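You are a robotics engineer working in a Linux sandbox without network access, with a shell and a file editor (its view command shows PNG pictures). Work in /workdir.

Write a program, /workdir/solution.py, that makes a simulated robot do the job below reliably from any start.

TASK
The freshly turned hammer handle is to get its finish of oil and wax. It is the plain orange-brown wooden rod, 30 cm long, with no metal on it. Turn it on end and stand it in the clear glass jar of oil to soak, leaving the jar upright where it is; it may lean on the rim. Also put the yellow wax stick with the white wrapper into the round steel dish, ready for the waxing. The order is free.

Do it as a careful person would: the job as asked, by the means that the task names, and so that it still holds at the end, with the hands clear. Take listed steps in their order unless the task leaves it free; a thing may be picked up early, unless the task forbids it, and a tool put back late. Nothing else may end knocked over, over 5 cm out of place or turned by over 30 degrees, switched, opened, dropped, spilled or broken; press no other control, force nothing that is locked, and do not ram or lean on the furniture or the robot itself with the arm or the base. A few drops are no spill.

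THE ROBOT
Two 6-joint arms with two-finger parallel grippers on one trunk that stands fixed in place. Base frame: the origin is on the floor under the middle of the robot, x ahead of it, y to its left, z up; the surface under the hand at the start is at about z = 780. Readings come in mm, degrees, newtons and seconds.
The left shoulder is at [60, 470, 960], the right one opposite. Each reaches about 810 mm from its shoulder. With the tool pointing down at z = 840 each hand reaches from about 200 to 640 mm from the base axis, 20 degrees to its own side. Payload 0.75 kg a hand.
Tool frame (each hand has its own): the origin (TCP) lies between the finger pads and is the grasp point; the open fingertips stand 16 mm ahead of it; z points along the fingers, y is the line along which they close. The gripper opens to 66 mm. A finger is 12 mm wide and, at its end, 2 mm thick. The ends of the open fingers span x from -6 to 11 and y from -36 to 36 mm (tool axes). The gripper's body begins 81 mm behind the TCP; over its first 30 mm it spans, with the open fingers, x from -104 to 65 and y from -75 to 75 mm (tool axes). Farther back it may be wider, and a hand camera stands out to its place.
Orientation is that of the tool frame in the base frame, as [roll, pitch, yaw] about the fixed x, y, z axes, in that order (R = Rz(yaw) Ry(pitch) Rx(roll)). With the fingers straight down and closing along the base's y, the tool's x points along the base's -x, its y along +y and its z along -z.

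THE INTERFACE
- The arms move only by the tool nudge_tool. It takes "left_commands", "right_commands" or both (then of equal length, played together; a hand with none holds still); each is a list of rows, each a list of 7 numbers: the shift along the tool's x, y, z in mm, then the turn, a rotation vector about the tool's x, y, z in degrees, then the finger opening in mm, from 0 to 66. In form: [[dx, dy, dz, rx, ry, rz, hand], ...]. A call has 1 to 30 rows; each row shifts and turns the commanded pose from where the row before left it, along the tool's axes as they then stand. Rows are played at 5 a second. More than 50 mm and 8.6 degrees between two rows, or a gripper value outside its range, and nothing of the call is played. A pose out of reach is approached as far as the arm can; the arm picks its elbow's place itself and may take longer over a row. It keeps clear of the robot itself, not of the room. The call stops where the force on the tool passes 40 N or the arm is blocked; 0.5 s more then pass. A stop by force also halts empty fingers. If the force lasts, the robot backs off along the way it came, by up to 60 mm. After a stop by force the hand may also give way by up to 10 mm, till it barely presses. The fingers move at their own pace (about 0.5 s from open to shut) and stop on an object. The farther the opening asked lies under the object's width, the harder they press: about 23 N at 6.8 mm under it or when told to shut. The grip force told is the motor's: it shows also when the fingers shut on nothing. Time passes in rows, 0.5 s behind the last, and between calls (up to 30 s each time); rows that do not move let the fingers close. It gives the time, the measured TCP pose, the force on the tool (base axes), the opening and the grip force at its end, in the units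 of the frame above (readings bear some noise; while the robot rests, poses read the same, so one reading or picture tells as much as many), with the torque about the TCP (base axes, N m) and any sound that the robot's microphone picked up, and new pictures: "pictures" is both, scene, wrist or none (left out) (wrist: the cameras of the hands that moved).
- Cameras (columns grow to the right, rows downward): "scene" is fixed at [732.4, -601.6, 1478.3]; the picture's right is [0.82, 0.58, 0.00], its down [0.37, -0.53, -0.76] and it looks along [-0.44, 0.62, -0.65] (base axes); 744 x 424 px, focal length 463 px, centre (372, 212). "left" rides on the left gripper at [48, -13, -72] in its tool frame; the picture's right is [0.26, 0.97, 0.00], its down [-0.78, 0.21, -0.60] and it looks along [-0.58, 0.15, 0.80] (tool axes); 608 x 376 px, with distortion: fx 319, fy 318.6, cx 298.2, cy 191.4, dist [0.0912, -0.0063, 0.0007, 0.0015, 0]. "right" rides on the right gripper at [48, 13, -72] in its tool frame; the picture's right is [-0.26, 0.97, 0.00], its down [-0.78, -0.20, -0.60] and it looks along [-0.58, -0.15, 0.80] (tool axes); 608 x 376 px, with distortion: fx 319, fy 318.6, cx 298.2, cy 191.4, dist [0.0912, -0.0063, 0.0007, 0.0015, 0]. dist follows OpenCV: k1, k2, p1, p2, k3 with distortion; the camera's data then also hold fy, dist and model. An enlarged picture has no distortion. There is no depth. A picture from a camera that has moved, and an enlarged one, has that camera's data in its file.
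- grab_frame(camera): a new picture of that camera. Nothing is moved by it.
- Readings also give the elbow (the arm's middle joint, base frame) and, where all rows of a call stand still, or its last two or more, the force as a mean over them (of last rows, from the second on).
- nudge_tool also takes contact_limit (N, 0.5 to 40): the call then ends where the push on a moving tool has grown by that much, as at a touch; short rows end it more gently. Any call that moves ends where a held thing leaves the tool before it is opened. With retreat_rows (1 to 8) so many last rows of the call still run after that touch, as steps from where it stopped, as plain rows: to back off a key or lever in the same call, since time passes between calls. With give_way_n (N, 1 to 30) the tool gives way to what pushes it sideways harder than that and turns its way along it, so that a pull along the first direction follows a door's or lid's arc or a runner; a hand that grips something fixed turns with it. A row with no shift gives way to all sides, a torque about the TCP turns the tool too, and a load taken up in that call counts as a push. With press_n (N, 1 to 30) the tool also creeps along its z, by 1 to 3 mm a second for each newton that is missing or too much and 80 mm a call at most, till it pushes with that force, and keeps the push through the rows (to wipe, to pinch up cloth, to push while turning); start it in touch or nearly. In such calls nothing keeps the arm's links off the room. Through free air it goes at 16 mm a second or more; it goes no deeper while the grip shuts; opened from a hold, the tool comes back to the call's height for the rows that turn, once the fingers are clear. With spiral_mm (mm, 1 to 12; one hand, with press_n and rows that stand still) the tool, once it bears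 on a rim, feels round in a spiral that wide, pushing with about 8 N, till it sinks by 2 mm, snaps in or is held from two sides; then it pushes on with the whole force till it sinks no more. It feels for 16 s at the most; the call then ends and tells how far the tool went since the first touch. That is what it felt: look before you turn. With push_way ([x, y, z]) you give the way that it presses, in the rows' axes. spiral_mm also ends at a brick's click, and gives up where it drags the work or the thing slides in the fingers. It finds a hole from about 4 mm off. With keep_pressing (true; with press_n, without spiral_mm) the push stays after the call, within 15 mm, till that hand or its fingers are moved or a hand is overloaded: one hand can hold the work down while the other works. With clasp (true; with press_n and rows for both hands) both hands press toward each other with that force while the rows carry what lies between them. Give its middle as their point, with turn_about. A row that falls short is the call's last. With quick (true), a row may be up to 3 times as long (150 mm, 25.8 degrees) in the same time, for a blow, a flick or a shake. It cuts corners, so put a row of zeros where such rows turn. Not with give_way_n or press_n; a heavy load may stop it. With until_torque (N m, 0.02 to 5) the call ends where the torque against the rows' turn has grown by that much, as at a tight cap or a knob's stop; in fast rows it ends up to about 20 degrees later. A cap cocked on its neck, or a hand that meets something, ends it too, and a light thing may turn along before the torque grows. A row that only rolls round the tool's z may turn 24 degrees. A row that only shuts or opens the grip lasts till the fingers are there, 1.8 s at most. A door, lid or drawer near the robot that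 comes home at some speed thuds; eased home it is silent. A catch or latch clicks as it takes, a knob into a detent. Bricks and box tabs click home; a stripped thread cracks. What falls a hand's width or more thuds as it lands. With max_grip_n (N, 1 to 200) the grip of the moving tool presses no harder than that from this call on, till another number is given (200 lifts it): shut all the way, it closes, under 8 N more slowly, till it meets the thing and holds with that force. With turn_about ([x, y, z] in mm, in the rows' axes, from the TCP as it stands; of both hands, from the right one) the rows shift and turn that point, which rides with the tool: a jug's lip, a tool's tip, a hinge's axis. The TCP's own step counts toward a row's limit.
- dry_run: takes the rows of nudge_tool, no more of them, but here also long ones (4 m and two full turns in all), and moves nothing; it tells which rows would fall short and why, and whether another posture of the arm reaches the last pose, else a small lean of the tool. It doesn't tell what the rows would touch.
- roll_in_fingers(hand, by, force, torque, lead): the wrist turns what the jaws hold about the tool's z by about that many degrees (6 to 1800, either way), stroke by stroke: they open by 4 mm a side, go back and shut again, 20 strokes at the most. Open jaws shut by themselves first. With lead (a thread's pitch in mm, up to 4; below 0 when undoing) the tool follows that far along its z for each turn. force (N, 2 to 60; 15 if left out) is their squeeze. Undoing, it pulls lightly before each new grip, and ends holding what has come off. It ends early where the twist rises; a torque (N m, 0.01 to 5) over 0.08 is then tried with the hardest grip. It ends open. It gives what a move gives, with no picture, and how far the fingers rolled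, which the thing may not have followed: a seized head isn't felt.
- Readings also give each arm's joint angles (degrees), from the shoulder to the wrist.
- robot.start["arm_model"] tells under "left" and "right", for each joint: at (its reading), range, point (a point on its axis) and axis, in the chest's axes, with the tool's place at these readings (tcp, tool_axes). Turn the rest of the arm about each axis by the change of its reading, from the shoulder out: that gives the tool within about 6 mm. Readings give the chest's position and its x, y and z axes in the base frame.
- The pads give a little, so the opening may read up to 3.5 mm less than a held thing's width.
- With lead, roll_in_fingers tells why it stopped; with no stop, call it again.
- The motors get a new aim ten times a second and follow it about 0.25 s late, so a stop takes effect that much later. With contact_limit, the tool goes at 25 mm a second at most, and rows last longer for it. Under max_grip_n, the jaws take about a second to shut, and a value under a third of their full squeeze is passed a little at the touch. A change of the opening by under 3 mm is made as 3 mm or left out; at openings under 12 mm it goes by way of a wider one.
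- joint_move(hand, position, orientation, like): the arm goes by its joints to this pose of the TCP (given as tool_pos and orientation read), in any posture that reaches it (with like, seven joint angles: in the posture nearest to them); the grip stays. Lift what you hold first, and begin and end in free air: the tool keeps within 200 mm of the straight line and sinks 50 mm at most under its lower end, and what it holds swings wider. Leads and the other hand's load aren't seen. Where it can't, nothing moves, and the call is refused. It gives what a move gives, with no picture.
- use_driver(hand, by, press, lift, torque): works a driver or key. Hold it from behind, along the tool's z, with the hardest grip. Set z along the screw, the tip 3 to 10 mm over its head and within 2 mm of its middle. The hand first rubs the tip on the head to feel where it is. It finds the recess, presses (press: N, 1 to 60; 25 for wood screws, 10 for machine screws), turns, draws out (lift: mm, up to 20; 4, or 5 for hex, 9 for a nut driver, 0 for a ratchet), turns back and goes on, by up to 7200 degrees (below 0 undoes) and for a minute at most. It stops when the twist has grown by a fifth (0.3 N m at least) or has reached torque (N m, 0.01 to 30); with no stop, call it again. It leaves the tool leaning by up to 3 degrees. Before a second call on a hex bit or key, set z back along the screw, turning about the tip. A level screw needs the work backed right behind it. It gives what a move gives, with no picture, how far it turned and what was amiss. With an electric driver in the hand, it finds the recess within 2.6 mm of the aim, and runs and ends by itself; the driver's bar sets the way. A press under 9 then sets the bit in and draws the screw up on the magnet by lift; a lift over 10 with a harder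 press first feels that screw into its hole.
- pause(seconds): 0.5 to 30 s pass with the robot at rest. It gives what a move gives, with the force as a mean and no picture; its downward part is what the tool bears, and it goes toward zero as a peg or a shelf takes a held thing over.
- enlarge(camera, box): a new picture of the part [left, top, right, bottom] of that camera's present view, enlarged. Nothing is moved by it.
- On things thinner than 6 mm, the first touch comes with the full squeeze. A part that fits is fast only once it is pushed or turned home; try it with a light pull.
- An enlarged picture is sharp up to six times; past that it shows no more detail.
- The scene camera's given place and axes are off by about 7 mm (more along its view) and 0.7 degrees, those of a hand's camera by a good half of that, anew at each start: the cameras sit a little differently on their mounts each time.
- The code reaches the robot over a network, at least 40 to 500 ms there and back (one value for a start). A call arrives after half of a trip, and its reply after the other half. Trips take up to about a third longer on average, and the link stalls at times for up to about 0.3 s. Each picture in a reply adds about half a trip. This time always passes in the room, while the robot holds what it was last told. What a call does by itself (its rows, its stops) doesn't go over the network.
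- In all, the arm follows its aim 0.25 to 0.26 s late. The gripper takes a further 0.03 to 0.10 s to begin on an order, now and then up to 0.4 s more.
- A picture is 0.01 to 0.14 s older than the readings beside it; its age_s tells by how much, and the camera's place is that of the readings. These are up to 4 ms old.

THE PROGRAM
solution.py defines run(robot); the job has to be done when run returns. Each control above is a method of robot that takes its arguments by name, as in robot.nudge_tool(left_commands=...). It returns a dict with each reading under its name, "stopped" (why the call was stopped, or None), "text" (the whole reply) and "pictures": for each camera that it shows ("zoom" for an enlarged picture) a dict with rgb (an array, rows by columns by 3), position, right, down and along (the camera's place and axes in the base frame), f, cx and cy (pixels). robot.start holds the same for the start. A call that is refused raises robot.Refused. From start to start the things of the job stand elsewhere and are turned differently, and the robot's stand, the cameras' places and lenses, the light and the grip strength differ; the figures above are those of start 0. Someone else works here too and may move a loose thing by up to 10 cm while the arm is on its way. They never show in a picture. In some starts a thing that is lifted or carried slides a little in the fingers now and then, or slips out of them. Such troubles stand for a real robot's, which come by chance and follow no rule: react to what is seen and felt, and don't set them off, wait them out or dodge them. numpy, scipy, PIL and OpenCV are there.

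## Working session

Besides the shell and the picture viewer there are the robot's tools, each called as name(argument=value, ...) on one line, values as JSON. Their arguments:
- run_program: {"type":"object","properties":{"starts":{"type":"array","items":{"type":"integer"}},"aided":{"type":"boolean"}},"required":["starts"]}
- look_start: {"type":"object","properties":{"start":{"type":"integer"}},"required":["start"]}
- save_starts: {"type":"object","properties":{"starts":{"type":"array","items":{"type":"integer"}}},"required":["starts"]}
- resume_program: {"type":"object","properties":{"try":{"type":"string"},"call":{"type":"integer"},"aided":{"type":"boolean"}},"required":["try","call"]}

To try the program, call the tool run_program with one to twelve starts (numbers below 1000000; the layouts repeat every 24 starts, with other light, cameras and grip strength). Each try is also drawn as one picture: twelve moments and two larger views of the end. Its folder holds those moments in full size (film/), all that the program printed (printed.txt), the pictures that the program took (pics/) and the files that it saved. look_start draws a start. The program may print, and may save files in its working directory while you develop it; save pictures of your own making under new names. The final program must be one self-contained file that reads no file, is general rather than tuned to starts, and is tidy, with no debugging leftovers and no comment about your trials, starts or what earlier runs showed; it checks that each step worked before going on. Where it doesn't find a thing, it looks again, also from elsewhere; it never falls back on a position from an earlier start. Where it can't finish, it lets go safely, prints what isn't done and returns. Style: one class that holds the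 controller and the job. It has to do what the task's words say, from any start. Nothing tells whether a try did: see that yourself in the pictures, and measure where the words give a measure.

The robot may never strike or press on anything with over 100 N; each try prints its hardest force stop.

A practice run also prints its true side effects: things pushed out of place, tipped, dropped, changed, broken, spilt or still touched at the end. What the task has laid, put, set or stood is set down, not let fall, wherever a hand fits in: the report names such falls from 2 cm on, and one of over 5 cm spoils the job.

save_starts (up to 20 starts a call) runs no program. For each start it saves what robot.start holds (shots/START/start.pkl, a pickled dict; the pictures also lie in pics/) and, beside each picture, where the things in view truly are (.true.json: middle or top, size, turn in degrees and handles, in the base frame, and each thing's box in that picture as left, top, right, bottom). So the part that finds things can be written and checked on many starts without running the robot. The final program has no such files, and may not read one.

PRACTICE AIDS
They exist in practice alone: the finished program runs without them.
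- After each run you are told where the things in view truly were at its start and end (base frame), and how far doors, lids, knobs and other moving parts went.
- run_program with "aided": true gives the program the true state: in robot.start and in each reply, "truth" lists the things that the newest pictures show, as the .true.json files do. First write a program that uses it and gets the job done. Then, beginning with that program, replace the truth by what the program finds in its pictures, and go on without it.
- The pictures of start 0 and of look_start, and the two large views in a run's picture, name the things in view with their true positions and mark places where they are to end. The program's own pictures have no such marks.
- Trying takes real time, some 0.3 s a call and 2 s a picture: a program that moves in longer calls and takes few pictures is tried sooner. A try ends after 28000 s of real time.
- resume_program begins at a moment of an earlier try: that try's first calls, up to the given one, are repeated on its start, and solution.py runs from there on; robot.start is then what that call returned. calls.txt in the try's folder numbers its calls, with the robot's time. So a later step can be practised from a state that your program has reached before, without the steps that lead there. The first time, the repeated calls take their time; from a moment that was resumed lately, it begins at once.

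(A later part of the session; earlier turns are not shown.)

```bash
cd /workdir/dev && wc -l core.py && sed -n 1,470p core.py
```

```text
1188 core.py
"""Put the wax stick into the steel dish and stand the hammer handle in the jar of oil.

Things are found by fitting the outlines of their shapes to the pictures. Their places are kept
in the frame of the scene camera, and every look through a hand's camera tells anew where that
hand truly is in this frame. Lengths are in mm, angles in degrees unless named otherwise; a pose
is a 4 x 4 matrix.
"""
from types import SimpleNamespace

import cv2
import numpy as np
from numpy.linalg import inv, norm
from scipy.linalg import block_diag
from scipy.spatial.transform import Rotation


# ------------------------------------------------------------------------------------ geometry

UP = np.array([0.0, 0.0, 1.0])


def unit(vector):
    return vector / norm(vector, axis=-1, keepdims=True)


def ramp(value, zero, one):
    return np.clip((value - zero) / (one - zero), 0, 1)


def grid(*ranges):
    """Every combination of the given values, as one flat array for each range."""
    return [values.ravel().astype(float) for values in np.meshgrid(*ranges, indexing='ij')]


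def turn(axes, *angles):
    """Rotation matrices for turns about the moving axes, one after the other."""
    result = np.eye(3)
    for axis, angle in zip(axes, map(np.radians, angles)):
        k, i, j = np.roll([0, 1, 2], -'XYZ'.index(axis))
        step = np.zeros(np.shape(angle) + (3, 3))
        step[..., k, k] = 1
        step[..., i, i] = step[..., j, j] = np.cos(angle)
        step[..., j, i], step[..., i, j] = np.sin(angle), -np.sin(angle)
        result = result @ step
    return result


def pose(position=(0, 0, 0), rotation=np.eye(3)):
    position = np.asarray(position, float)
    result = np.zeros(np.broadcast_shapes(position.shape[:-1], rotation.shape[:-2]) + (4, 4))
    result[..., :3, :3], result[..., :3, 3], result[..., 3, 3] = rotation, position, 1
    return result


def place(frame, points):
    """Points given in a frame, as seen from outside it."""
    return points @ np.swapaxes(frame[..., :3, :3], -1, -2) + frame[..., None, :3, 3]


def moved(frame, shift=(0, 0, 0), spin=(0, 0, 0)):
    """A pose shifted, and turned about its own origin by a rotation vector in radians."""
    return pose(frame[:3, 3] + shift, Rotation.from_rotvec(spin).as_matrix() @ frame[:3, :3])


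def offset(frame, goal):
    """The shift and the spin that move a pose onto another."""
    spin = Rotation.from_matrix(goal[:3, :3] @ frame[:3, :3].T).as_rotvec()
    return goal[:3, 3] - frame[:3, 3], spin


def disc(axis, radius, step):
    """A grid of shifts across an axis."""
    across = unit(np.cross(axis, [1, 0, 0] if abs(axis[0]) < 0.9 else [0, 1, 0]))
    a, b = grid(*[np.arange(-(radius // step), radius // step + 1) * step] * 2)
    return (np.outer(a, across) + np.outer(b, np.cross(axis, across)))[np.hypot(a, b) <= radius]


def rings(*profile):
    """Points on a body that is round about z, from (height, radius) pairs."""
    angle = np.linspace(0, 2 * np.pi, 48, endpoint=False)
    return np.vstack([np.c_[radius * np.cos(angle), radius * np.sin(angle), np.full(48, height)]
                      for height, radius in profile])


def bar(start, end, width, height):
    """Points on a bar along x with rounded edges."""
    corners = np.transpose(grid((start + 2, end - 2), (2 - width / 2, width / 2 - 2),
                                (2 - height / 2, height / 2 - 2)))
    ball = 2 * unit(np.delete(np.transpose(grid(*[(-1, 0, 1)] * 3)), 13, 0))
    return (corners[:, None] + ball).reshape(-1, 3)


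# ---------------------------------------------------------------------------------- the things

TABLE = 780.0
ORANGE, YELLOW, WHITE, GREY, DARKER, BLACK = range(6)

# A shape is a list of convex parts, each with the feature by which it stands out.
HANDLE_PROFILE = [[(-150, 9), (-146, 14.5), (-120, 17), (-80, 15.6), (-50, 14.2)],
                  [(-50, 14.2), (0, 11.8)], [(0, 11.8), (35, 11.9)], [(35, 11.9), (60, 12.8)],
                  [(60, 12.8), (80, 15.6), (90, 15.8)], [(90, 11.9), (148, 11.9), (150, 10)]]
SHAPES = {
    'handle': [(ORANGE, rings(*part)[:, [2, 0, 1]]) for part in HANDLE_PROFILE],
    'wax': [(WHITE, bar(-50.3, -1.5, 25.2, 22)), (YELLOW, bar(-1.5, 50, 25.2, 21.4))],
    'jar': [(DARKER, rings((10, 34), (52, 34))), (DARKER, rings((2, 37), (95, 37), (110, 34.5)))],
    'dish': [(GREY, rings((44.5, 54.6), (45, 54.6))), (DARKER, rings((0, 45.5), (45, 54.6)))],
}
# Vessels have their origin on the table; sticks have it in their middle, with x along them.
VESSELS = {
    'jar': SimpleNamespace(height=110, floor=4, base=36, rim=34),
    'dish': SimpleNamespace(height=45, floor=5, base=44.5, rim=53.5),
}
STICKS = {
    'wax': SimpleNamespace(vessel='dish', half=50, radius=15, rest=11, balance=0,
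                           grips=(-20, -10, 0, 10, 20), opening=44),
    'handle': SimpleNamespace(vessel='jar', half=150, radius=16, rest=16.3, balance=-16,
                              grips=(-45, -30, -15, 0, 15, 30), opening=58),
}

# How far a pose may be from its guess: three shifts and three turns, in its own axes.
ON_TABLE = np.array([20, 20, 1, 0.7, 0.7, 10])
IN_PICTURE = np.array([15, 15, 15, 8, 8, 8])
IN_HAND = {'wax': np.array([15, 12, 12, 8, 12, 6]), 'handle': np.array([25, 15, 15, 0.3, 10, 6])}
HAND_PLAY = np.array([10, 10, 10, 3, 3, 3])

# ----------------------------------------------------------------------------------- the robot

SIDE = {'left': 1.0, 'right': -1.0}
OTHER = {'left': 'right', 'right': 'left'}
SHOULDER = np.array([60.0, 470.0, 0.0])
UPPER_ARM, FOREARM, HAND, ELBOW_BEND = 305.9, 300.0, 199.8, 11.31
JOINT_RANGE = np.array([[-175, -104, 2, -175, -105, -175], [175, 70, 178, 175, 126, 175]])
STAND_FRONT, STAND_TOP = 176.0, 833.0
WIDE, EMPTY = 66.0, 15.0        # finger openings: the widest, and too narrow to hold a stick

# The gripper as balls (x, y, z, radius) in the tool frame; a finger's y counts from its pad.
FINGER_BALLS = np.array([[2.5, 1, 11, 5], [3, 3, -3, 8], [5, 5, -20, 13], [7, 11, -40, 18],
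                         [8, 14, -62, 22]])
BODY_BALLS = np.array([[x, y, -92, 21] for x in (-2, 22) for y in (-57, -28, 0, 28, 57)]
                      + [[55, -13, -82, 16], [55, 13, -82, 16], [-82, 0, -108, 33],
                         [-42, 0, -108, 27], [0, 0, -125, 38], [0, 0, -165, 38]])
LINK_BALLS = np.linspace(0, 1, 6)[:, None]

# A plan is taken if it costs less than EASY, and is carried on while it costs less than HARD.
EASY, HARD = 12.0, 45.0
TRIES = 8       # for each stick


class FinishingJob:
    """The controller and the job. A step that fails raises RuntimeError and is tried anew."""

    def __init__(self, robot):
        self.robot = robot
        self.dice = np.random.default_rng(0)
        self.things = {}        # pose by name
        self.doubt = {}         # how far a thing may be from that pose
        self.done = set()       # sticks that were seen in their vessels
        self.load = None        # what is held, by which hand, and its pose in that hand
        self.tries = dict.fromkeys(STICKS, 0)
        self.overview = None    # a whole picture of the scene with the hands out of the way
        self.arms = {hand: SimpleNamespace(shift=np.zeros(3), twist=np.eye(3), opening=WIDE,
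                                           way_out=None) for hand in SIDE}
        self.note(robot.start)
        pictures = robot.start['pictures']
        self.size = {camera: pictures[camera]['rgb'].shape[1::-1] for camera in pictures}
        self.wood = {camera: self.wood_hue(pictures[camera]['rgb']) for camera in pictures}
        self.lens = {camera: self.optics(pictures[camera]) for camera in pictures}
        for hand, arm in self.arms.items():
            arm.shoulder = robot.start['chest position'] + SHOULDER * [1, SIDE[hand], 1]
            arm.aim = arm.reading[:3, :3]
            arm.mount = arm.told_mount = inv(arm.reading) @ self.lens[hand].pose

    # --------------------------------------------------------------------------------- the job

    def run(self):
        for hand in SIDE:
            self.calibrate(hand)
        for _ in range(4 * TRIES):
            if self.attempt(self.advance):
                break
        else:
            self.attempt(self.give_up)
        for name, stick in STICKS.items():
            print(f'Done: the {name} is in the {stick.vessel}.' if name in self.done else
                  f'Not done: the {name} is not seen in the {stick.vessel}.')

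    def advance(self):
        """Take the job one move further, from whatever state it is in; true when nothing is left."""
        if not self.load:
            self.survey()
            left = [name for name in STICKS if name not in self.done and self.tries[name] < TRIES]
            if not left:
                return True
            self.tries[left[0]] += 1
            for name in (STICKS[left[0]].vessel, left[0]):
                if name not in self.things:
                    self.find(name, insist=True)
            if left[0] not in self.done:
                self.pick(left[0])
        elif self.load.tries > 3:
            self.put_aside()
        if self.load:
            self.put()
        return False

    def attempt(self, step, *arguments):
        try:
            return step(*arguments)
        except (RuntimeError, self.robot.Refused) as setback:
            print(f'Setback: {setback}')
        try:
            self.back_out()
        except (RuntimeError, self.robot.Refused) as setback:
            print(f'Setback while backing out: {setback}')
        return False

    def pick(self, name):
        hand, grasp, flip = self.choose_grasp(name)
        arm, stages = self.arms[hand], self.approach(grasp)
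        self.park(OTHER[hand])
        self.set_fingers(hand, STICKS[name].opening)
        self.arrive(hand, self.things[name] @ stages[0], flip, 7)
        if self.refresh():
            raise RuntimeError('something was moved')
        arm.way_out = self.things[name] @ stages[0]
        for stage, slack, tolerance in ((stages[0], 36, 5), (stages[1], 15, 2.5)):
            self.glide(hand, self.things[name] @ stage, tolerance)
            if not self.look([name], [hand], slack + self.doubt[name]):
                raise RuntimeError(f'the {name} is not where it was')
        if self.strain(hand, self.things[name] @ stages[1:], name)[0][flip] > HARD:
            raise RuntimeError(f'this way to the {name} is too tight')
        self.glide(hand, self.things[name] @ grasp, 2.5, gentle=True, level=True)
        self.set_fingers(hand, 0)
        if not EMPTY < arm.gap < 36:
            raise RuntimeError(f'the fingers missed the {name}')
        held = inv(self.tool(hand)) @ self.things[name]
        along = unit(held[:3, 0] * [1, 0, 1])
        across = np.array([0, np.sign(held[1, 1]), 0])
        self.load = SimpleNamespace(name=name, hand=hand, tries=0, held=pose(
            held[:3, 3] * [1, 0, 1], np.c_[along, across, np.cross(along, across)]))
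        arm.way_out = self.things[name] @ stages[-1]
        self.glide(hand, arm.way_out, 10)
        arm.way_out = None

    def put(self):
        """Set the load down in its vessel or, if that is out of reach, where the other hand can."""
        name, hand = self.load.name, self.load.hand
        self.load.tries += 1
        self.refresh()
        berths = self.berths(name)
        cost = self.carry_cost(hand, self.load.held, self.arms[hand].joints, name, berths)
        if cost.min() > EASY and self.lay_down(min(cost.min(), HARD)):
            return
        if cost.min() > HARD:
            raise RuntimeError(f'the {hand} hand cannot bring the {name} any further')
        flip, index = np.unravel_index(cost.argmin(), cost.shape)
        vessel, foot = STICKS[name].vessel, berths.feet[index]
        cameras = ['scene', OTHER[hand]] + [hand] * (name == 'wax')

        def stages():
            return self.descent(self.load.held, name, self.berths(name))[index]

        self.watch(OTHER[hand], vessel, stages())
        self.arrive(hand, stages()[0], flip, 2.5)
        for stage, slack in ((0, 60), (1, 24)):
            for _ in range(4):
                planned = self.things[vessel][:3, 3]
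                if not self.look([name, vessel], cameras, slack):
                    self.back_out()
                    self.seek_load_and_vessel()
                    raise RuntimeError(f'the {name} or the {vessel} was not where expected')
                if norm(self.things[vessel][:3, 3] - planned) > 25 \
                        or self.strain(hand, stages(), name)[0][flip] > HARD:
                    raise RuntimeError(f'the way into the {vessel} has changed')
                goal = stages()[stage]
                ends = np.array([foot, foot / 3])
                miss = place(goal @ self.load.held, ends) - place(self.things[name], ends)
                if norm(miss[:, :2], axis=1).max() < 5:
                    break
                self.glide(hand, goal, 2, foot, gentle=stage > 0)
            else:
                raise RuntimeError(f'the {name} would not line up with the {vessel}')
            self.arms[hand].way_out = stages()[0]
            if stage == 0:
                self.glide(hand, stages()[1], 3, foot, gentle=True)
        self.set_down(stages()[2], foot)
        self.done.add(name)

    def lay_down(self, limit=None):
        """Lay the load on a bare part of the table; false if there is no fit place.

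        With a limit, the place must be one from which the vessel costs less than that to reach.
        """
        name, hand = self.load.name, self.load.hand
        spots = self.bare_spots(name)
        cost = self.carry_cost(hand, self.load.held, self.arms[hand].joints, name, spots)
        flips, cost = cost.argmin(0), cost.min(0)
        if limit:
            vessel = self.things[STICKS[name].vessel][:3, 3]
            taker = min(SIDE, key=lambda side: norm(self.arms[side].shoulder - vessel))
            way = norm(spots.poses[:, :3, 3] - self.arms[taker].shoulder, axis=1)
            onward = np.full(len(cost), np.inf)
            for index in np.argsort(cost + way / 25)[:12]:
                onward[index] = self.plan(taker, name, spots.poses[index], self.berths(name))[0]
            cost = cost + onward
        if cost.min() > (limit or HARD):
            return False
        index = cost.argmin()
        stages = self.descent(self.load.held, name, spots)[index]
        self.park(OTHER[hand])
        self.arrive(hand, stages[0], flips[index], 3)
        self.arms[hand].way_out = stages[0]
        self.set_down(stages[2], spots.feet[index])
        self.things.pop(name)
        return True

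    def set_down(self, goal, foot):
        """Lower the load until it is felt to rest, let go and draw the hand away."""
        name, hand = self.load.name, self.load.hand

        def height():
            return (place(self.things[name], foot) - place(goal @ self.load.held, foot))[0, 2]

        while height() > 30:
            self.glide(hand, moved(goal, UP * max(22, height() - 30)), 3, foot, gentle=True)
        for _ in range(6):
            # The joints' friction can feel like a touch, so one counts only near the right height.
            if self.push(hand, -UP * (height() + 15), step=4, contact_limit=9) and height() < 4:
                break
            if height() < -25:
                break
        if height() > 15:
            raise RuntimeError(f'the {name} caught on something on its way down')
        self.let_go()

    def let_go(self):
        name, hand = self.load.name, self.load.hand
        self.load = None
        self.set_fingers(hand, STICKS[name].opening)
        self.arms[hand].way_out = self.tool(hand) @ pose([0, 0, -90])
        self.back_out()

    def back_out(self):
        """Take the hands back the way they came in between things."""
        for hand, arm in self.arms.items():
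            if arm.opening < EMPTY and not (self.load and self.load.hand == hand):
                self.set_fingers(hand, STICKS['wax'].opening)
            if arm.way_out is not None:
                goal, arm.way_out = arm.way_out, None
                self.glide(hand, goal, 15)

    def put_aside(self):
        """Get rid of the load safely: on a bare spot if there is a way to one, else straight down."""
        if self.load.tries < 6:
            self.load.tries += 1
            if self.lay_down():
                return
        name, hand = self.load.name, self.load.hand
        self.push(hand, UP * (TABLE - self.tool(hand)[2, 3]), contact_limit=15)
        self.let_go()
        del self.things[name]

    def give_up(self):
        if self.load:
            self.put_aside()
        self.survey()

    # -------------------------------------------------------------------------------- planning

    def choose_grasp(self, name):
        """The hand, grasp and wrist posture for the stick: straight to its vessel if possible."""
        plans = [self.plan(hand, name, self.things[name], self.berths(name)) for hand in SIDE]
        if min(plan[0] for plan in plans) > EASY:
            for hand in SIDE:
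                cost, *grasp = self.plan(hand, name, self.things[name])
                plans.append((cost + EASY, *grasp))
        cost, *grasp = min(plans, key=lambda plan: plan[0])
        if cost > HARD:
            raise RuntimeError(f'no hand can get at the {name}')
        return grasp

    def plan(self, hand, name, lying, goals=None):
        """Cost, hand, grasp and wrist posture of the best way to take a stick to one of the goals."""
        grasps, liking = self.grasps(name)
        stages = lying @ self.approach(grasps)
        cost, joints = self.strain(hand, stages, name, lying)
        cost = cost + liking
        if goals:
            best = np.unravel_index(np.argsort(cost, None)[:60], cost.shape)
            onward = self.carry_cost(hand, inv(grasps[best[1]])[:, None],
                                     joints[best][:, None, -1], name, goals)
            total = cost[best] + onward.min((0, 2))
            cost = np.full_like(cost, np.inf)
            cost[best] = total
        flip, index = np.unravel_index(cost.argmin(), cost.shape)
        return cost.min(), hand, grasps[index], flip

    @staticmethod
    def grasps(name):
        """Tool poses in the frame of a lying stick, with the fingertips just off the table."""
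        stick = STICKS[name]
        along, lean, tilt, side = grid(stick.grips, (-12, 0, 12), range(-50, 51, 10), (0, 180))
        rotation = turn('XYZ', lean, 180 + tilt, side)
        tips = np.transpose(grid((-2, 7.5), (-stick.opening / 2 - 2, stick.opening / 2 + 2), [16]))
        height = 4 - stick.rest - (tips @ rotation[:, 2].T).min(0)
        position = np.c_[along, -height * np.tan(np.radians(lean)), height]
        grazing = ramp(rotation[:, 2] @ [-0.37, 0, 0.93], -0.65, -0.3)
        liking = (tilt / 45) ** 2 + (lean / 7) ** 2 + ((along - stick.balance) / 28) ** 2 + grazing
        return pose(position, rotation), liking

    @staticmethod
    def approach(grasp):
        """Two poses from which the hand's camera sees the grasp, the grasp itself and the lift."""
        up = np.cross([1, 0, 0], grasp[..., :3, 1])
        up = up * np.sign(up[..., 2:])
        across_sight = grasp[..., :3, :3] @ [0.93, 0, 0.37]
        shifts = []
        for height in (75, 35):
            back = -(height * (up * across_sight).sum(-1) + 17.5) / across_sight[..., 0]
            shifts.append(height * up + np.clip(back, -90, 90)[..., None] * [1, 0, 0])
        return np.stack([pose(shift) @ grasp for shift in shifts + [0 * up, 55 * up]], -3)

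    def berths(self, name):
        """Poses for a stick in its vessel, either end down, and the point that touches down."""
        stick = STICKS[name]
        vessel, middle = VESSELS[stick.vessel], self.things[stick.vessel][:3, 3]
        if name == 'handle':
            end, heading, slope = grid((1, -1), range(0, 360, 15), [90])
            under, aside, liking = 0, 0, 0.5 * (end < 0)
        else:
            # The wax is longer than the dish's floor is wide: it lies aslant, up against the rim.
            end, heading, slope = grid((1, -1), range(0, 360, 15), (34, 44))
            under, aside, liking = stick.rest, 27, 0.7 * (slope > 34)
        rotation = turn('ZY', heading, end * slope)
        feet = np.c_[end * stick.half, 0 * end, np.full_like(end, -under)]
        landing = middle + UP * vessel.floor + turn('Z', heading)[..., 0] * (end * aside)[:, None]
        depth = vessel.height - vessel.floor
        return SimpleNamespace(poses=pose(landing - (rotation @ feet[..., None])[..., 0], rotation),
                               feet=feet, liking=liking, heights=(depth + 25, depth - 15))

    def bare_spots(self, name):
        """Poses for a stick on parts of the table where the scene's picture shows only wood."""
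        stick = STICKS[name]
        x, y, heading = grid(range(300, 561, 40), range(-280, 281, 40), range(0, 360, 30))
        poses = pose(np.c_[x, y, np.full_like(x, TABLE + stick.rest)], turn('Z', heading))
        area = place(poses, np.transpose(grid(np.linspace(-1, 1, 21) * (stick.half + 15),
                                              np.arange(-45, 46, 15), [-stick.rest])))
        bare = self.sample(self.overview.bare[..., None], self.project(self.overview, area)[0], 0, 0)
        poses = poses[bare.mean(1) > min(0.98, bare.mean(1).max() - 0.01)]
        return SimpleNamespace(poses=poses, feet=np.tile(-UP * stick.rest, (len(poses), 1)),
                               liking=0, heights=(55, 25))

    @staticmethod
    def descent(held, name, goals):
        """Tool poses over each goal, on the way in, at the goal and drawn back from it."""
        tool = goals.poses @ inv(held)
        above = [pose(UP * height) @ tool for height in goals.heights]
        return np.stack(above + [tool, tool @ pose([0, 0, -90])], -3)

    def carry_cost(self, hand, held, joints, name, goals):
        """What each goal costs in either wrist posture, for a hand that comes from these joints."""
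        stages = self.descent(held, name, goals)
        cost, there = self.strain(hand, stages, name)
        return cost + goals.liking + abs(there[..., 0, :] - joints).sum(-1) / 250

    def strain(self, hand, tools, name=None, lying=None):
        """Cost and joint angles, in either wrist posture, for passing through a row of tool poses.

        The cost grows near the end of the reach or of a joint's range, with a straight wrist and
        close to obstacles. The named stick is the one worked on; it counts only where it lies.
```

```bash
cd /workdir/dev && sed -n 470,1000p core.py
```

```text
        close to obstacles. The named stick is the one worked on; it counts only where it lies.
        """
        joints, reach = self.solve(hand, tools)
        balls = self.arm_balls(hand, joints[0], STICKS[name].opening if name else WIDE)
        room = self.room(hand, *balls, name)
        fingers = 2 * len(FINGER_BALLS)
        room[..., fingers:] = np.minimum(room[..., fingers:], self.over_table(*balls)[..., fingers:] - 10)
        if lying is not None:
            beside = self.from_stick(name, lying, balls[0]) - balls[1]
            room[..., fingers:] = np.minimum(room, beside + 5)[..., fingers:]
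        margin = np.minimum(joints - JOINT_RANGE[0], JOINT_RANGE[1] - joints).min(-1)
        cost = 0
        for value, free, limit in ((reach, 540, 588), (margin, 13, 3), (abs(joints[..., 4]), 35, 13),
                                   (room.min(-1), 28, 6)):
            share = np.maximum((value - free) / (limit - free), 0).max(-1)
            cost = cost + 3 * share ** 2 + 3 * share ** 8
        jump = abs(np.diff(joints, axis=-2)).max((-1, -2), initial=0)
        return cost + 2 * HARD * (jump > 70), joints

    def watch(self, hand, vessel, stages):
        """Bring the free hand's camera to where it sees the load go into the vessel."""
        arm, carrier = self.arms[hand], OTHER[hand]
        target = self.things[vessel][:3, 3] + UP * VESSELS[vessel].height
        heading, slope, distance = grid(range(0, 360, 12), (28, 38, 48, 58), (250, 310, 370, 440))
        tools, sight = self.viewpoints(hand, target, heading, slope, distance)
        cost, joints = self.strain(hand, tools[:, None], self.load.name)
        own, radii = self.arm_balls(hand, joints[0, :, 0], WIDE)
        busy, busy_radii = self.arm_balls(carrier, self.solve(carrier, stages)[0][0], WIDE)
        apart = norm(own[:, :, None] - busy.reshape(-1, 3), axis=-1) - radii[:, None]
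        apart = (apart - np.tile(busy_radii, len(stages))).min((1, 2))
        load = self.load_balls(stages[:3])[0].reshape(-1, 3)
        apart = np.minimum(apart, (norm(own[:, :, None] - load, axis=-1) - radii[:, None]).min((1, 2)) - 20)
        points = target + np.vstack([disc(UP, 40, 40), np.outer((-40, 35, 70), UP)])
        scene = self.lens['scene'].pose[:3, 3]
        hidden = sum(self.hidden((tools @ arm.mount)[:, :3, 3], points, balls, busy_radii)
                     for balls in busy[:2]) / 2
        cost = (cost + 8 * hidden + 5 * self.hidden(scene, points, own, radii)
                + 3 * (sight @ unit(target - scene)) ** 4 + 40 * ramp(apart, 70, 10) ** 2
                + ((distance - 280) / 130) ** 2 + ((slope - 40) / 25) ** 2
                + abs(joints[:, :, 0] - arm.joints).sum(-1) / 300)
        if cost.min() < HARD:
            self.set_fingers(hand, WIDE)
            self.travel(hand, joints[np.unravel_index(cost.argmin(), cost.shape)][0])

    def viewpoints(self, hand, target, heading, slope, distance):
        """Tool poses that put a point into the part of the picture that the fingers leave free."""
        mount = self.arms[hand].mount
        rotation = turn('ZY', heading, 115 + slope)
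        sight = rotation @ mount[:3, :3] @ unit(np.array([0, -0.2, 1]))
        return pose(target - sight * distance[:, None] - rotation @ mount[:3, 3], rotation), sight

    @staticmethod
    def hidden(eye, points, balls, radii):
        """The share of the points that the balls hide from an eye."""
        rays = (points - eye[..., None, :])[..., None, :]
        balls = (balls - eye[..., None, :])[..., None, :, :]
        along = np.clip((balls * rays).sum(-1) / (rays ** 2).sum(-1), 0, 1)
        return (norm(balls - along[..., None] * rays, axis=-1) < radii).any(-1).mean(-1)

    def routes(self, hand, goal):
        """Lists of joint angles that lead to the goal clear of everything, the best first."""
        arm, found = self.arms[hand], []
        for stops, count in ((0, 1), (1, 150), (2, 200)):
            share = np.sort(self.dice.random((count, stops, 1)), 1)
            detour = self.dice.normal([0, -20, 0, 0, 0, 0], [15, 12, 18, 20, 20, 25], (count, stops, 6))
            vias = arm.joints + share * (goal - arm.joints) + detour * self.dice.random((count, 1, 1))
            vias = np.clip(vias, JOINT_RANGE[0] + 8, JOINT_RANGE[1] - 8)
            vias[..., 2] = np.maximum(vias[..., 2], 35)
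            nodes = np.concatenate([np.tile(arm.joints, (count, 1, 1)), vias,
                                    np.tile(goal, (count, 1, 1))], 1)
            share = np.linspace(0, 1, 24 - 6 * stops)[:, None]
            path = nodes[:, :-1, None] + share * np.diff(nodes, axis=1)[:, :, None]
            path = path.reshape(count, -1, 6)
            tools = self.forward(hand, path)[0]
            room = self.room_on_the_way(hand, path, tools)
            way = np.cumsum(norm(np.diff(tools[..., :3, 3], axis=1, prepend=tools[:, :1, :3, 3]), axis=-1), 1)
            wanted = np.minimum(room[:, :1] + way / 5, room[:, -1:] + (way[:, -1:] - way) / 5)
            lack = (np.minimum(wanted, 40) - room).max(1).clip(0)
            cost = way[:, -1] + abs(np.diff(nodes, axis=1)).sum((1, 2)) + 60 * stops + 40 * lack
            cost[(lack > 20) | (vias[..., 4] ** 2 < 100).any(1)] = np.inf
            found += [(cost[i], nodes[i, 1:]) for i in np.argsort(cost)[:3] if np.isfinite(cost[i])]
            yield from (nodes for _, nodes in found if stops == 0 and lack[0] < 3)
        yield from (nodes for _, nodes in sorted(found, key=lambda route: route[0]))

    def room_on_the_way(self, hand, joints, tools):
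        """How far the arm, and what it carries, stay from everything at these joint angles."""
        name = self.load.name if self.load and self.load.hand == hand else None
        balls, radii = self.arm_balls(hand, joints, self.arms[hand].gap)
        room = np.minimum(self.room(hand, balls, radii, name), self.over_table(balls, radii) - 10).min(-1)
        if name:
            load, radius = self.load_balls(tools)
            links = slice(-2 * len(LINK_BALLS), None)
            own = norm(load[..., None, :] - balls[..., None, links, :], axis=-1) - radii[links]
            near = [self.room(hand, load, radius, name), self.over_table(load, radius), own.min(-1) + 15 - radius]
            if name == 'wax':
                # The wax is not carried over the open oil.
                near.append(norm(load[..., :2] - self.things['jar'][:2, 3], axis=-1) - 35)
            room = np.minimum(room, np.min(near, (0, -1)))
        return room

    def room(self, hand, balls, radii, but=None):
        """How far each ball is from the robot's stand, the other arm and the things but one."""
        gaps = np.hypot((balls[..., 0] - STAND_FRONT).clip(0), (balls[..., 2] - STAND_TOP).clip(0))
        other = self.arms[OTHER[hand]]
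        for centre, radius in zip(*self.arm_balls(OTHER[hand], other.joints, other.gap, True)):
            gaps = np.minimum(gaps, norm(balls - centre, axis=-1) - radius)
        for name, thing in self.things.items():
            if name in VESSELS:
                vessel, away = VESSELS[name], balls - thing[:3, 3]
                wall = vessel.base + (vessel.rim - vessel.base) * ramp(away[..., 2], 0, vessel.height)
                gaps = np.minimum(gaps, np.hypot(norm(away[..., :2], axis=-1) - wall,
                                                 (away[..., 2] - vessel.height).clip(0)) - 2)
            elif name != but:
                gaps = np.minimum(gaps, self.from_stick(name, thing, balls))
        return gaps - radii

    @staticmethod
    def over_table(balls, radii):
        return balls[..., 2] - radii - TABLE

    @staticmethod
    def from_stick(name, thing, points):
        stick = STICKS[name]
        local = abs((points - thing[:3, 3]) @ thing[:3, :3]) - [stick.half - 12, 0, 0]
        return norm(local.clip(0), axis=-1) - stick.radius

    def arm_balls(self, hand, joints, gap, coarse=False):
        """Centres and radii of balls that fill the fingers, the gripper and the arm's links."""
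        tool, elbow, wrist = self.forward(hand, joints)
        finger = FINGER_BALLS + [0, gap / 2, 0, 0]
        gripper = np.vstack([finger, finger * [1, -1, 1, 1], BODY_BALLS])
        if coarse:
            gripper = np.array([[0, 0, -15, 50], [-70, 0, -105, 50], [10, -40, -85, 55],
                                [10, 40, -85, 55], [0, 0, -150, 45]])
        links = [start[..., None, :] + LINK_BALLS * (end - start)[..., None, :]
                 for start, end in ((wrist, elbow), (elbow, self.arms[hand].shoulder))]
        return (np.concatenate([place(tool, gripper[:, :3])] + links, -2),
                np.r_[gripper[:, 3], np.repeat([42, 50], len(LINK_BALLS))])

    def load_balls(self, tools):
        stick = STICKS[self.load.name]
        axis = np.outer(np.linspace(-1, 1, 9) * (stick.half - 8), [1, 0, 0])
        return place(tools @ self.load.held, axis), stick.radius

    # ------------------------------------------------------------------------------ kinematics

    def corrected(self, hand, reading):
        """Where the tool truly is when the motors read this pose."""
        arm = self.arms[hand]
        return pose(reading[..., :3, 3] + arm.shift, reading[..., :3, :3] @ arm.twist)

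    def as_read(self, hand, tool):
        arm = self.arms[hand]
        return pose(tool[..., :3, 3] - arm.shift, tool[..., :3, :3] @ arm.twist.T)

    def tool(self, hand):
        return self.corrected(hand, self.arms[hand].reading)

    def forward(self, hand, joints):
        """The tool's pose, the elbow and the wrist at these joint angles."""
        arm, mirror = self.arms[hand], -SIDE[hand]
        swing, lift, bend, roll, pitch, spin = np.moveaxis(joints, -1, 0)
        elbow = arm.shoulder + UPPER_ARM * turn('ZY', mirror * swing, lift + ELBOW_BEND)[..., 2]
        forearm = turn('ZY', mirror * swing, lift + bend)
        wrist = elbow + FOREARM * forearm[..., 2]
        rotation = forearm @ turn('ZYZ', mirror * roll, pitch, mirror * spin)
        tool = self.corrected(hand, pose(wrist + HAND * rotation[..., 2], rotation))
        return tool, elbow + arm.shift, wrist + arm.shift

    def solve(self, hand, tool):
        """Joint angles for a tool pose in both wrist postures, and the wrist's reach."""
        reading, mirror = self.as_read(hand, tool), -SIDE[hand]
        wrist = reading[..., :3, 3] - HAND * reading[..., :3, 2] - self.arms[hand].shoulder
        reach = norm(wrist, axis=-1)
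        swing = np.degrees(np.arctan2(wrist[..., 1], wrist[..., 0]))
        lean, inner, outer = np.degrees(np.arccos(np.clip([
            wrist[..., 2] / reach,
            (UPPER_ARM ** 2 + reach ** 2 - FOREARM ** 2) / (2 * UPPER_ARM * reach),
            (FOREARM ** 2 + reach ** 2 - UPPER_ARM ** 2) / (2 * FOREARM * reach)], -1, 1)))
        rest = np.swapaxes(turn('ZY', swing, lean + outer), -1, -2) @ reading[..., :3, :3]
        postures = []
        for sign in (1, -1):
            roll = np.degrees(np.arctan2(sign * rest[..., 1, 2], sign * rest[..., 0, 2]))
            pitch = sign * np.degrees(np.arccos(np.clip(rest[..., 2, 2], -1, 1)))
            spin = np.degrees(np.arctan2(sign * rest[..., 2, 1], -sign * rest[..., 2, 0]))
            postures.append(np.stack([mirror * swing, lean - inner - ELBOW_BEND, inner + outer + ELBOW_BEND,
                                      mirror * roll, pitch, mirror * spin], -1))
        return np.array(postures), reach

    # ---------------------------------------------------------------------------------- moving

    def note(self, reply):
        """Take over the readings of a reply, and notice when the load has left the fingers."""
        for hand, arm in self.arms.items():
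            rotation = Rotation.from_euler('xyz', reply[f'{hand}_orientation'], degrees=True)
            arm.reading = pose(reply[f'{hand}_tool_pos'], rotation.as_matrix())
            arm.joints = np.delete(reply[f'{hand}_joint angles'], 2)    # the third is fixed
            arm.gap = reply[f'{hand}_finger_gap']
        if self.load:
            name, hand = self.load.name, self.load.hand
            if self.arms[hand].gap < EMPTY:
                self.load = None
                del self.things[name]
                raise RuntimeError(f'the {name} slipped out of the fingers')
            self.things[name] = self.tool(hand) @ self.load.held

    def nudge(self, hand, rows, **options):
        reply = self.robot.nudge_tool(**{f'{hand}_commands': np.round(rows, 3).tolist()}, **options)
        self.note(reply)
        return reply['stopped']

    def set_fingers(self, hand, opening):
        arm = self.arms[hand]
        if opening != arm.opening:
            arm.opening = opening
            self.nudge(hand, [[0, 0, 0, 0, 0, 0, opening]] * 4)

    def push(self, hand, shift, spin=np.zeros(3), step=15.0, **options):
        """Move the commanded pose by a shift and a spin in the base's axes."""
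        arm = self.arms[hand]
        count = int(np.clip(np.ceil(max(norm(shift) / step, np.degrees(norm(spin)) / 4)), 1, 29))
        rows = []
        for _ in range(count):
            rows.append(np.r_[shift @ arm.aim / count, np.degrees(spin) @ arm.aim / count, arm.opening])
            arm.aim = Rotation.from_rotvec(spin / count).as_matrix() @ arm.aim
        stopped = self.nudge(hand, rows + [np.r_[np.zeros(6), arm.opening]], **options)
        if stopped:
            arm.aim = arm.reading[:3, :3]
        return stopped

    def glide(self, hand, goal, tolerance, foot=None, gentle=False, level=False):
        """Move in a straight line, and make up for the joints' give until the readings agree.

        What counts is the tool's origin or, if given, a point of the load; its height counts
        fully only with level.
        """
        point = np.zeros(3) if foot is None else place(self.load.held, foot)[0]
        options = {'contact_limit': 22} if gentle else {}
        stops = 0
        for attempt in range(8):
            tool = self.tool(hand)
            miss, spin = (place(goal, point) - place(tool, point))[0], offset(tool, goal)[1]
            if not level and abs(miss[2]) < 8:
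                miss[2] = 0
            askew = np.degrees(norm(spin)) > (1.5 if attempt == 0 else max(2.5, tolerance))
            if stops > 1 or attempt == 7 or (norm(miss) < tolerance and not askew):
                break
            shift = miss + (place(tool, point) - place(moved(tool, spin=spin * askew), point))[0]
            stops += bool(self.push(hand, shift, spin * askew, **options))
        if norm(miss) > tolerance + 6:
            raise RuntimeError(f'the {hand} hand stays {norm(miss):.0f} mm short of its goal')

    def travel(self, hand, goal):
        """Go through free air by the joints."""
        arm = self.arms[hand]
        if abs(goal - arm.joints).max() < 5:
            return
        for _ in range(3):
            for route in self.routes(hand, goal):
                reached = 0
                while reached < len(route) and self.swing(hand, route[reached]):
                    reached += 1
                if reached == len(route):
                    return
                if reached:
                    break
        raise RuntimeError(f'the {hand} arm finds no free way')

    def swing(self, hand, joints):
        """One move by the joints; false if the robot will not make it."""
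        reading = self.as_read(hand, self.forward(hand, joints)[0])
        angles = Rotation.from_matrix(reading[:3, :3]).as_euler('xyz', degrees=True)
        try:
            reply = self.robot.joint_move(hand=hand, position=reading[:3, 3].tolist(),
                                          orientation=angles.tolist(),
                                          like=np.insert(joints, 2, 0).tolist())
        except self.robot.Refused:
            return False
        self.arms[hand].aim = reading[:3, :3]
        self.note(reply)
        if reply['stopped']:
            self.arms[hand].aim = self.arms[hand].reading[:3, :3]
            raise RuntimeError(f'the {hand} arm was stopped: {reply["stopped"]}')
        return True

    def arrive(self, hand, tool, flip, lift):
        """Travel to a pose, but with the shoulder raised by some degrees, as the arm sags."""
        self.travel(hand, self.solve(hand, tool)[0][flip] - [0, lift, 0, 0, 0, 0])

    def park(self, hand):
        """Take a hand out of the other's way and out of the scene camera's view of the table."""
        aside = pose([250, 380 * SIDE[hand], 1100], turn('ZY', -25 * SIDE[hand], 180))
        self.travel(hand, self.solve(hand, aside)[0][0])

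    # ----------------------------------------------------------------------------------- finding

    def calibrate(self, hand):
        """Find how the camera sits on the gripper from where it sees the fingertips."""
        view, tool = self.view(hand), self.tool(hand)
        view.clear[:] = 1
        view.clear[int(self.project(view, place(tool, -12 * UP))[0][0, 1]):] = 0
        shape = self.finger_shape(self.arms[hand].gap, 50, 0.02)
        sight = unit(tool[:3, 3] - view.pose[:3, 3])
        guesses = [moved(tool, sight * depth) for depth in (-6, 0, 6)]
        guess = self.search(view, shape, guesses, disc(sight, 12, 1.5), 1.5)[0]
        fit = self.refine(view, shape, guess, np.array([4, 4, 4, 0.4, 0.4, 0.4]), 3)
        if fit.score > 0.5:
            self.arms[hand].mount = inv(fit.pose) @ view.pose

    def survey(self):
        """Find all things, with the hands out of the way."""
        first = self.overview is None
        for hand in () if first else SIDE:
            self.park(hand)
        self.overview = self.view('scene')
        for name in (*VESSELS, *STICKS):
            self.find(name, insist=name in VESSELS or name in self.done, whole=self.overview)
        for hand in SIDE if first else ():
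            self.look(list(self.things), [hand], 54)

    def refresh(self):
        """Check on the things that the scene camera can see; true if one had to be found anew."""
        names = [name for name in self.things if name not in self.done and self.doubt[name] < 5
                 and not (self.load and self.load.name == name)]
        changed = False
        for name in names:
            before = self.things[name]
            view = self.view('scene', {name: before})
            if self.match(view, SHAPES[name], before, 2).seen > 0.6 and not self.confirm('scene', name, before, view):
                self.find(name)
            shift, spin = offset(before, self.things[name])
            changed |= norm(shift) > 10 or np.degrees(norm(spin)) > 8
        return changed

    def seek_load_and_vessel(self):
        """Take the load aside, so that it and its vessel are in plain view, and find both anew."""
        name, hand = self.load.name, self.load.hand
        self.park(OTHER[hand])
        self.travel(hand, self.arms[hand].joints - [15, 0, 0, 0, 0, 0])
        self.find(STICKS[name].vessel)
        self.look([name], ['scene', hand], 60)

    def find(self, name, insist=True, whole=None):
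        """Look for a thing where it was, on the table and in its vessel, from more and more places."""
        for camera in self.lookouts(insist):
            if name in self.done:
                if self.in_vessel(camera, name):
                    return
            elif name in self.things and self.confirm(camera, name, self.things[name]):
                return
            for guess in self.scan(whole or self.view(camera), name):
                if self.confirm(camera, name, guess):
                    self.done.discard(name)
                    return
            if name in STICKS and name not in self.done and self.in_vessel(camera, name):
                return
            whole = None
        self.done.discard(name)
        self.things.pop(name, None)
        if insist:
            raise RuntimeError(f'the {name} is nowhere to be seen')

    def lookouts(self, insist):
        """The scene camera; then again with the hands aside; then the hands, moved over the table."""
        yield 'scene'
        if not insist:
            return
        free = [hand for hand in SIDE if not (self.load and self.load.hand == hand)]
        for hand in free:
            self.park(hand)
        yield 'scene'
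        for x, y in ((450, 60), (580, -40), (400, -100), (520, 260)):
            for hand in free:
                target = np.array([x, y * SIDE[hand], TABLE])
                tools, _ = self.viewpoints(hand, target, *grid(range(0, 360, 20), (50, 60), [380]))
                cost, joints = self.strain(hand, tools[:, None])
                cost = cost + abs(joints[:, :, 0] - self.arms[hand].joints).sum(-1) / 300
                if cost.min() < EASY:
                    self.set_fingers(hand, WIDE)
                    self.travel(hand, joints[np.unravel_index(cost.argmin(), cost.shape)][0])
                    yield hand
                    self.park(hand)

    @staticmethod
    def resting(name):
        return TABLE + (STICKS[name].rest if name in STICKS else 0)

    def scan(self, view, name):
        """The likeliest poses for a thing anywhere on the table."""
        shape = SHAPES[name]
        feature, part = shape[0]
        anchor = part.mean(0) * [name != 'handle', 0, 1]
        middle = np.array([520, -100, self.resting(name)])
        shifts = disc(UP, 560, 4.0)
        shifts = shifts[abs(shifts[:, 0]) < 320]
        if name != 'jar':
            likeness = cv2.blur(view.maps[..., feature], (3, 3))[..., None]
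            likeness = self.sample(likeness, self.project(view, middle + anchor * UP + shifts)[0], 0, 0)
            count = max(1, min((likeness > 0.4).sum(), 4000 if name in STICKS else len(shifts)))
            shifts = shifts[np.argsort(-likeness)[:count]]
        headings = np.arange(0, 360, {'handle': 3, 'wax': 8}.get(name, 360))
        guesses = pose(middle, turn('Z', headings)) @ pose(anchor * [-1, 0, 0])
        return self.search(view, shape, guesses, shifts, 4.0, 4)

    def confirm(self, camera, name, guess, view=None):
        """Fit a thing that rests on the table near a guess, and keep its pose if it is there."""
        view, scene = view or self.view(camera, {name: guess}), camera == 'scene'
        guesses = [moved(guess, spin=UP * np.radians(angle))
                   for angle in (range(-8, 9, 2) if name in STICKS else [0])]
        guess = self.search(view, SHAPES[name], guesses, disc(UP, 16 if scene else 32, 2.0), 2.0)[0]
        fit = self.refine(view, SHAPES[name], guess, ON_TABLE * (1 if scene else [1, 1, 15, 4, 4, 1]))
        if fit.score < 0.5 or fit.seen < 0.4:
            return False
        heading = np.degrees(np.arctan2(fit.pose[1, 0], fit.pose[0, 0]))
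        self.things[name] = pose(np.r_[fit.pose[:2, 3], self.resting(name)], turn('Z', heading))
        self.doubt[name] = 1.5 if scene else 25
        return True

    def in_vessel(self, camera, name):
        """Whether a stick is seen resting in its vessel, however it has settled there."""
        stick = STICKS[name]
        vessel, middle = VESSELS[stick.vessel], self.things[stick.vessel][:3, 3]
        if name == 'handle':
            slope, heading = grid([90 * end + lean for end in (1, -1) for lean in (0, 5, 10, 15, 20)], range(0, 360, 20))
            rotation = turn('ZY', heading, slope)
            rising = rotation[..., 0] * np.sign(rotation[:, 2:, 0])
            position = UP * (vessel.floor + 55) + rising * (stick.half - 55)
        else:
            slope, heading = grid(range(-32, 33, 8), range(0, 360, 12))
            rotation, position = turn('ZY', heading, slope), UP * (vessel.floor + 31)
        guesses = pose(middle + position, rotation)
        view = self.view(camera, {stick.vessel: self.things[stick.vessel], name: guesses[0]})
        sight = unit(middle - view.pose[:3, 3])
        guess = self.search(view, SHAPES[name], guesses, disc(sight, 21 if camera == 'scene' else 39, 3.0), 3.0)[0]
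        fit = self.refine(view, SHAPES[name], guess, np.array([6, 6, 6, 8, 8, 8]))
        if fit.score < 0.45 or fit.seen < 0.4:
            return False
        self.things[name] = fit.pose
        self.done.add(name)
        return True

    def look(self, names, cameras, slack):
        """Fit the hands' true poses and the load's to new pictures; true if all things were seen."""
        views = [self.view(camera, {name: self.things[name] for name in names} if camera == 'scene' else None)
                 for camera in cameras]
        carried = self.load.name if self.load else None
        sightings = []
        for view in views:
            for name in names:
                thing = self.things[name]
                sight = unit(thing[:3, 3] - view.pose[:3, 3])
                guesses = [thing]
                if name == carried:
                    tool = self.tool(self.load.hand)
                    guesses = tool @ pose(rotation=turn('Y', np.arange(-1, 1.1, 0.2) * slack / 2)) @ self.load.held
                guesses = [moved(guess, spin=sight * np.radians(angle))
                           for guess in guesses for angle in np.linspace(-1, 1, 7) * min(9, slack / 4)]
                guess = self.search(view, SHAPES[name], guesses, disc(sight, slack, 3.0), 3.0)[0]
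                fit = self.refine(view, SHAPES[name], guess, IN_HAND[name] if name == carried else IN_PICTURE)
                if fit.score > 0.42 and fit.seen > 0.25:
                    sightings.append((name, fit))
        while sightings:
            priors = {fit.view.camera: (self.tool(fit.view.camera), HAND_PLAY)
                      for _, fit in sightings if fit.view.camera != 'scene'}
            for name, _ in sightings:
                # Only the scene camera can tell that a thing is elsewhere and not the hand.
                placed = any(fit.view.camera == 'scene' for other, fit in sightings if other == name)
                doubt = 1 if placed else self.doubt[name] / 20
                play = IN_HAND[name] if name == carried else ON_TABLE * [doubt, doubt, 1, 1, 1, doubt]
                priors[name] = (self.things[name], play)
            poses = {key: prior for key, (prior, _) in priors.items()}
            for noise in (20, 8, 3, 1.5):
                self.adjust(sightings, poses, priors, noise)
            for reach in (3, 2, 1.5):
                checked = [(name, self.match(fit.view, SHAPES[name], poses[name], reach)) for name, fit in sightings]
                self.adjust(checked, poses, priors, 0.6)
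            kept = [after.score / before.score for (_, before), (_, after) in zip(sightings, checked)]
            if min(kept) > 0.6:
                break
            del sightings[int(np.argmin(kept))]
        if not sightings:
            return False
        for key, found in poses.items():
            if key in SIDE:
                arm = self.arms[key]
                arm.shift = found[:3, 3] - arm.reading[:3, 3]
                arm.twist = arm.reading[:3, :3].T @ found[:3, :3]
            else:
                self.things[key] = found
        if carried in poses:
            self.load.held = inv(self.tool(self.load.hand)) @ poses[carried]
        return set(names) <= set(poses)

    # ---------------------------------------------------------------------------------- pictures

    @staticmethod
    def optics(picture):
        axes = Rotation.from_matrix(np.c_[picture['right'], picture['down'], picture['along']])
        return SimpleNamespace(pose=pose(picture['position'], axes.as_matrix()), f=float(picture['f']),
                               centre=np.float32([picture['cx'], picture['cy']]) - 0.5)

    @staticmethod
    def hues(rgb):
        """Red over green, green over blue, and brightness, all as logarithms."""
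        red, green, blue = np.moveaxis(np.log(rgb.astype(np.float32) + 6), -1, 0)
        return red - green, green - blue, green

    def wood_hue(self, rgb):
        red, yellow, light = self.hues(rgb)
        wood = (red > 0.1) & (yellow > 0.3) & (light > 4.4) & (rgb[..., 0] < 250)
        return (np.median(red[wood]), np.median(yellow[wood])) if wood.any() else (0.3, 0.6)

    def view(self, camera, things=None):
        """A new picture, enlarged round the given things, with its features and what hides it."""
        size, lens = np.array(self.size[camera]), self.lens[camera]
        if camera in SIDE:
            lens.pose = self.tool(camera) @ self.arms[camera].mount
        low, high, depth = 0 * size, size, np.inf
        if things:
            pixels, depths = self.project(lens, np.vstack(
                [place(thing, part) for name, thing in things.items() for _, part in SHAPES[name]]))
            depth = depths.mean()
            half = np.maximum(np.ptp(pixels, axis=0) / 2 + 60 * lens.f / max(depth, 60), size / 12)
            half = np.minimum(half, size / 2)
            middle = np.clip((pixels.min(0) + pixels.max(0)) / 2, half, size - half)
            low, high = middle - half, middle + half
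        box = [int(edge) for edge in (*low, *high)]
        picture = self.robot.enlarge(camera=camera, box=box)['pictures']['zoom']
        view = self.optics(picture)
        view.camera, view.rgb = camera, picture['rgb']
        if camera in SIDE:
```

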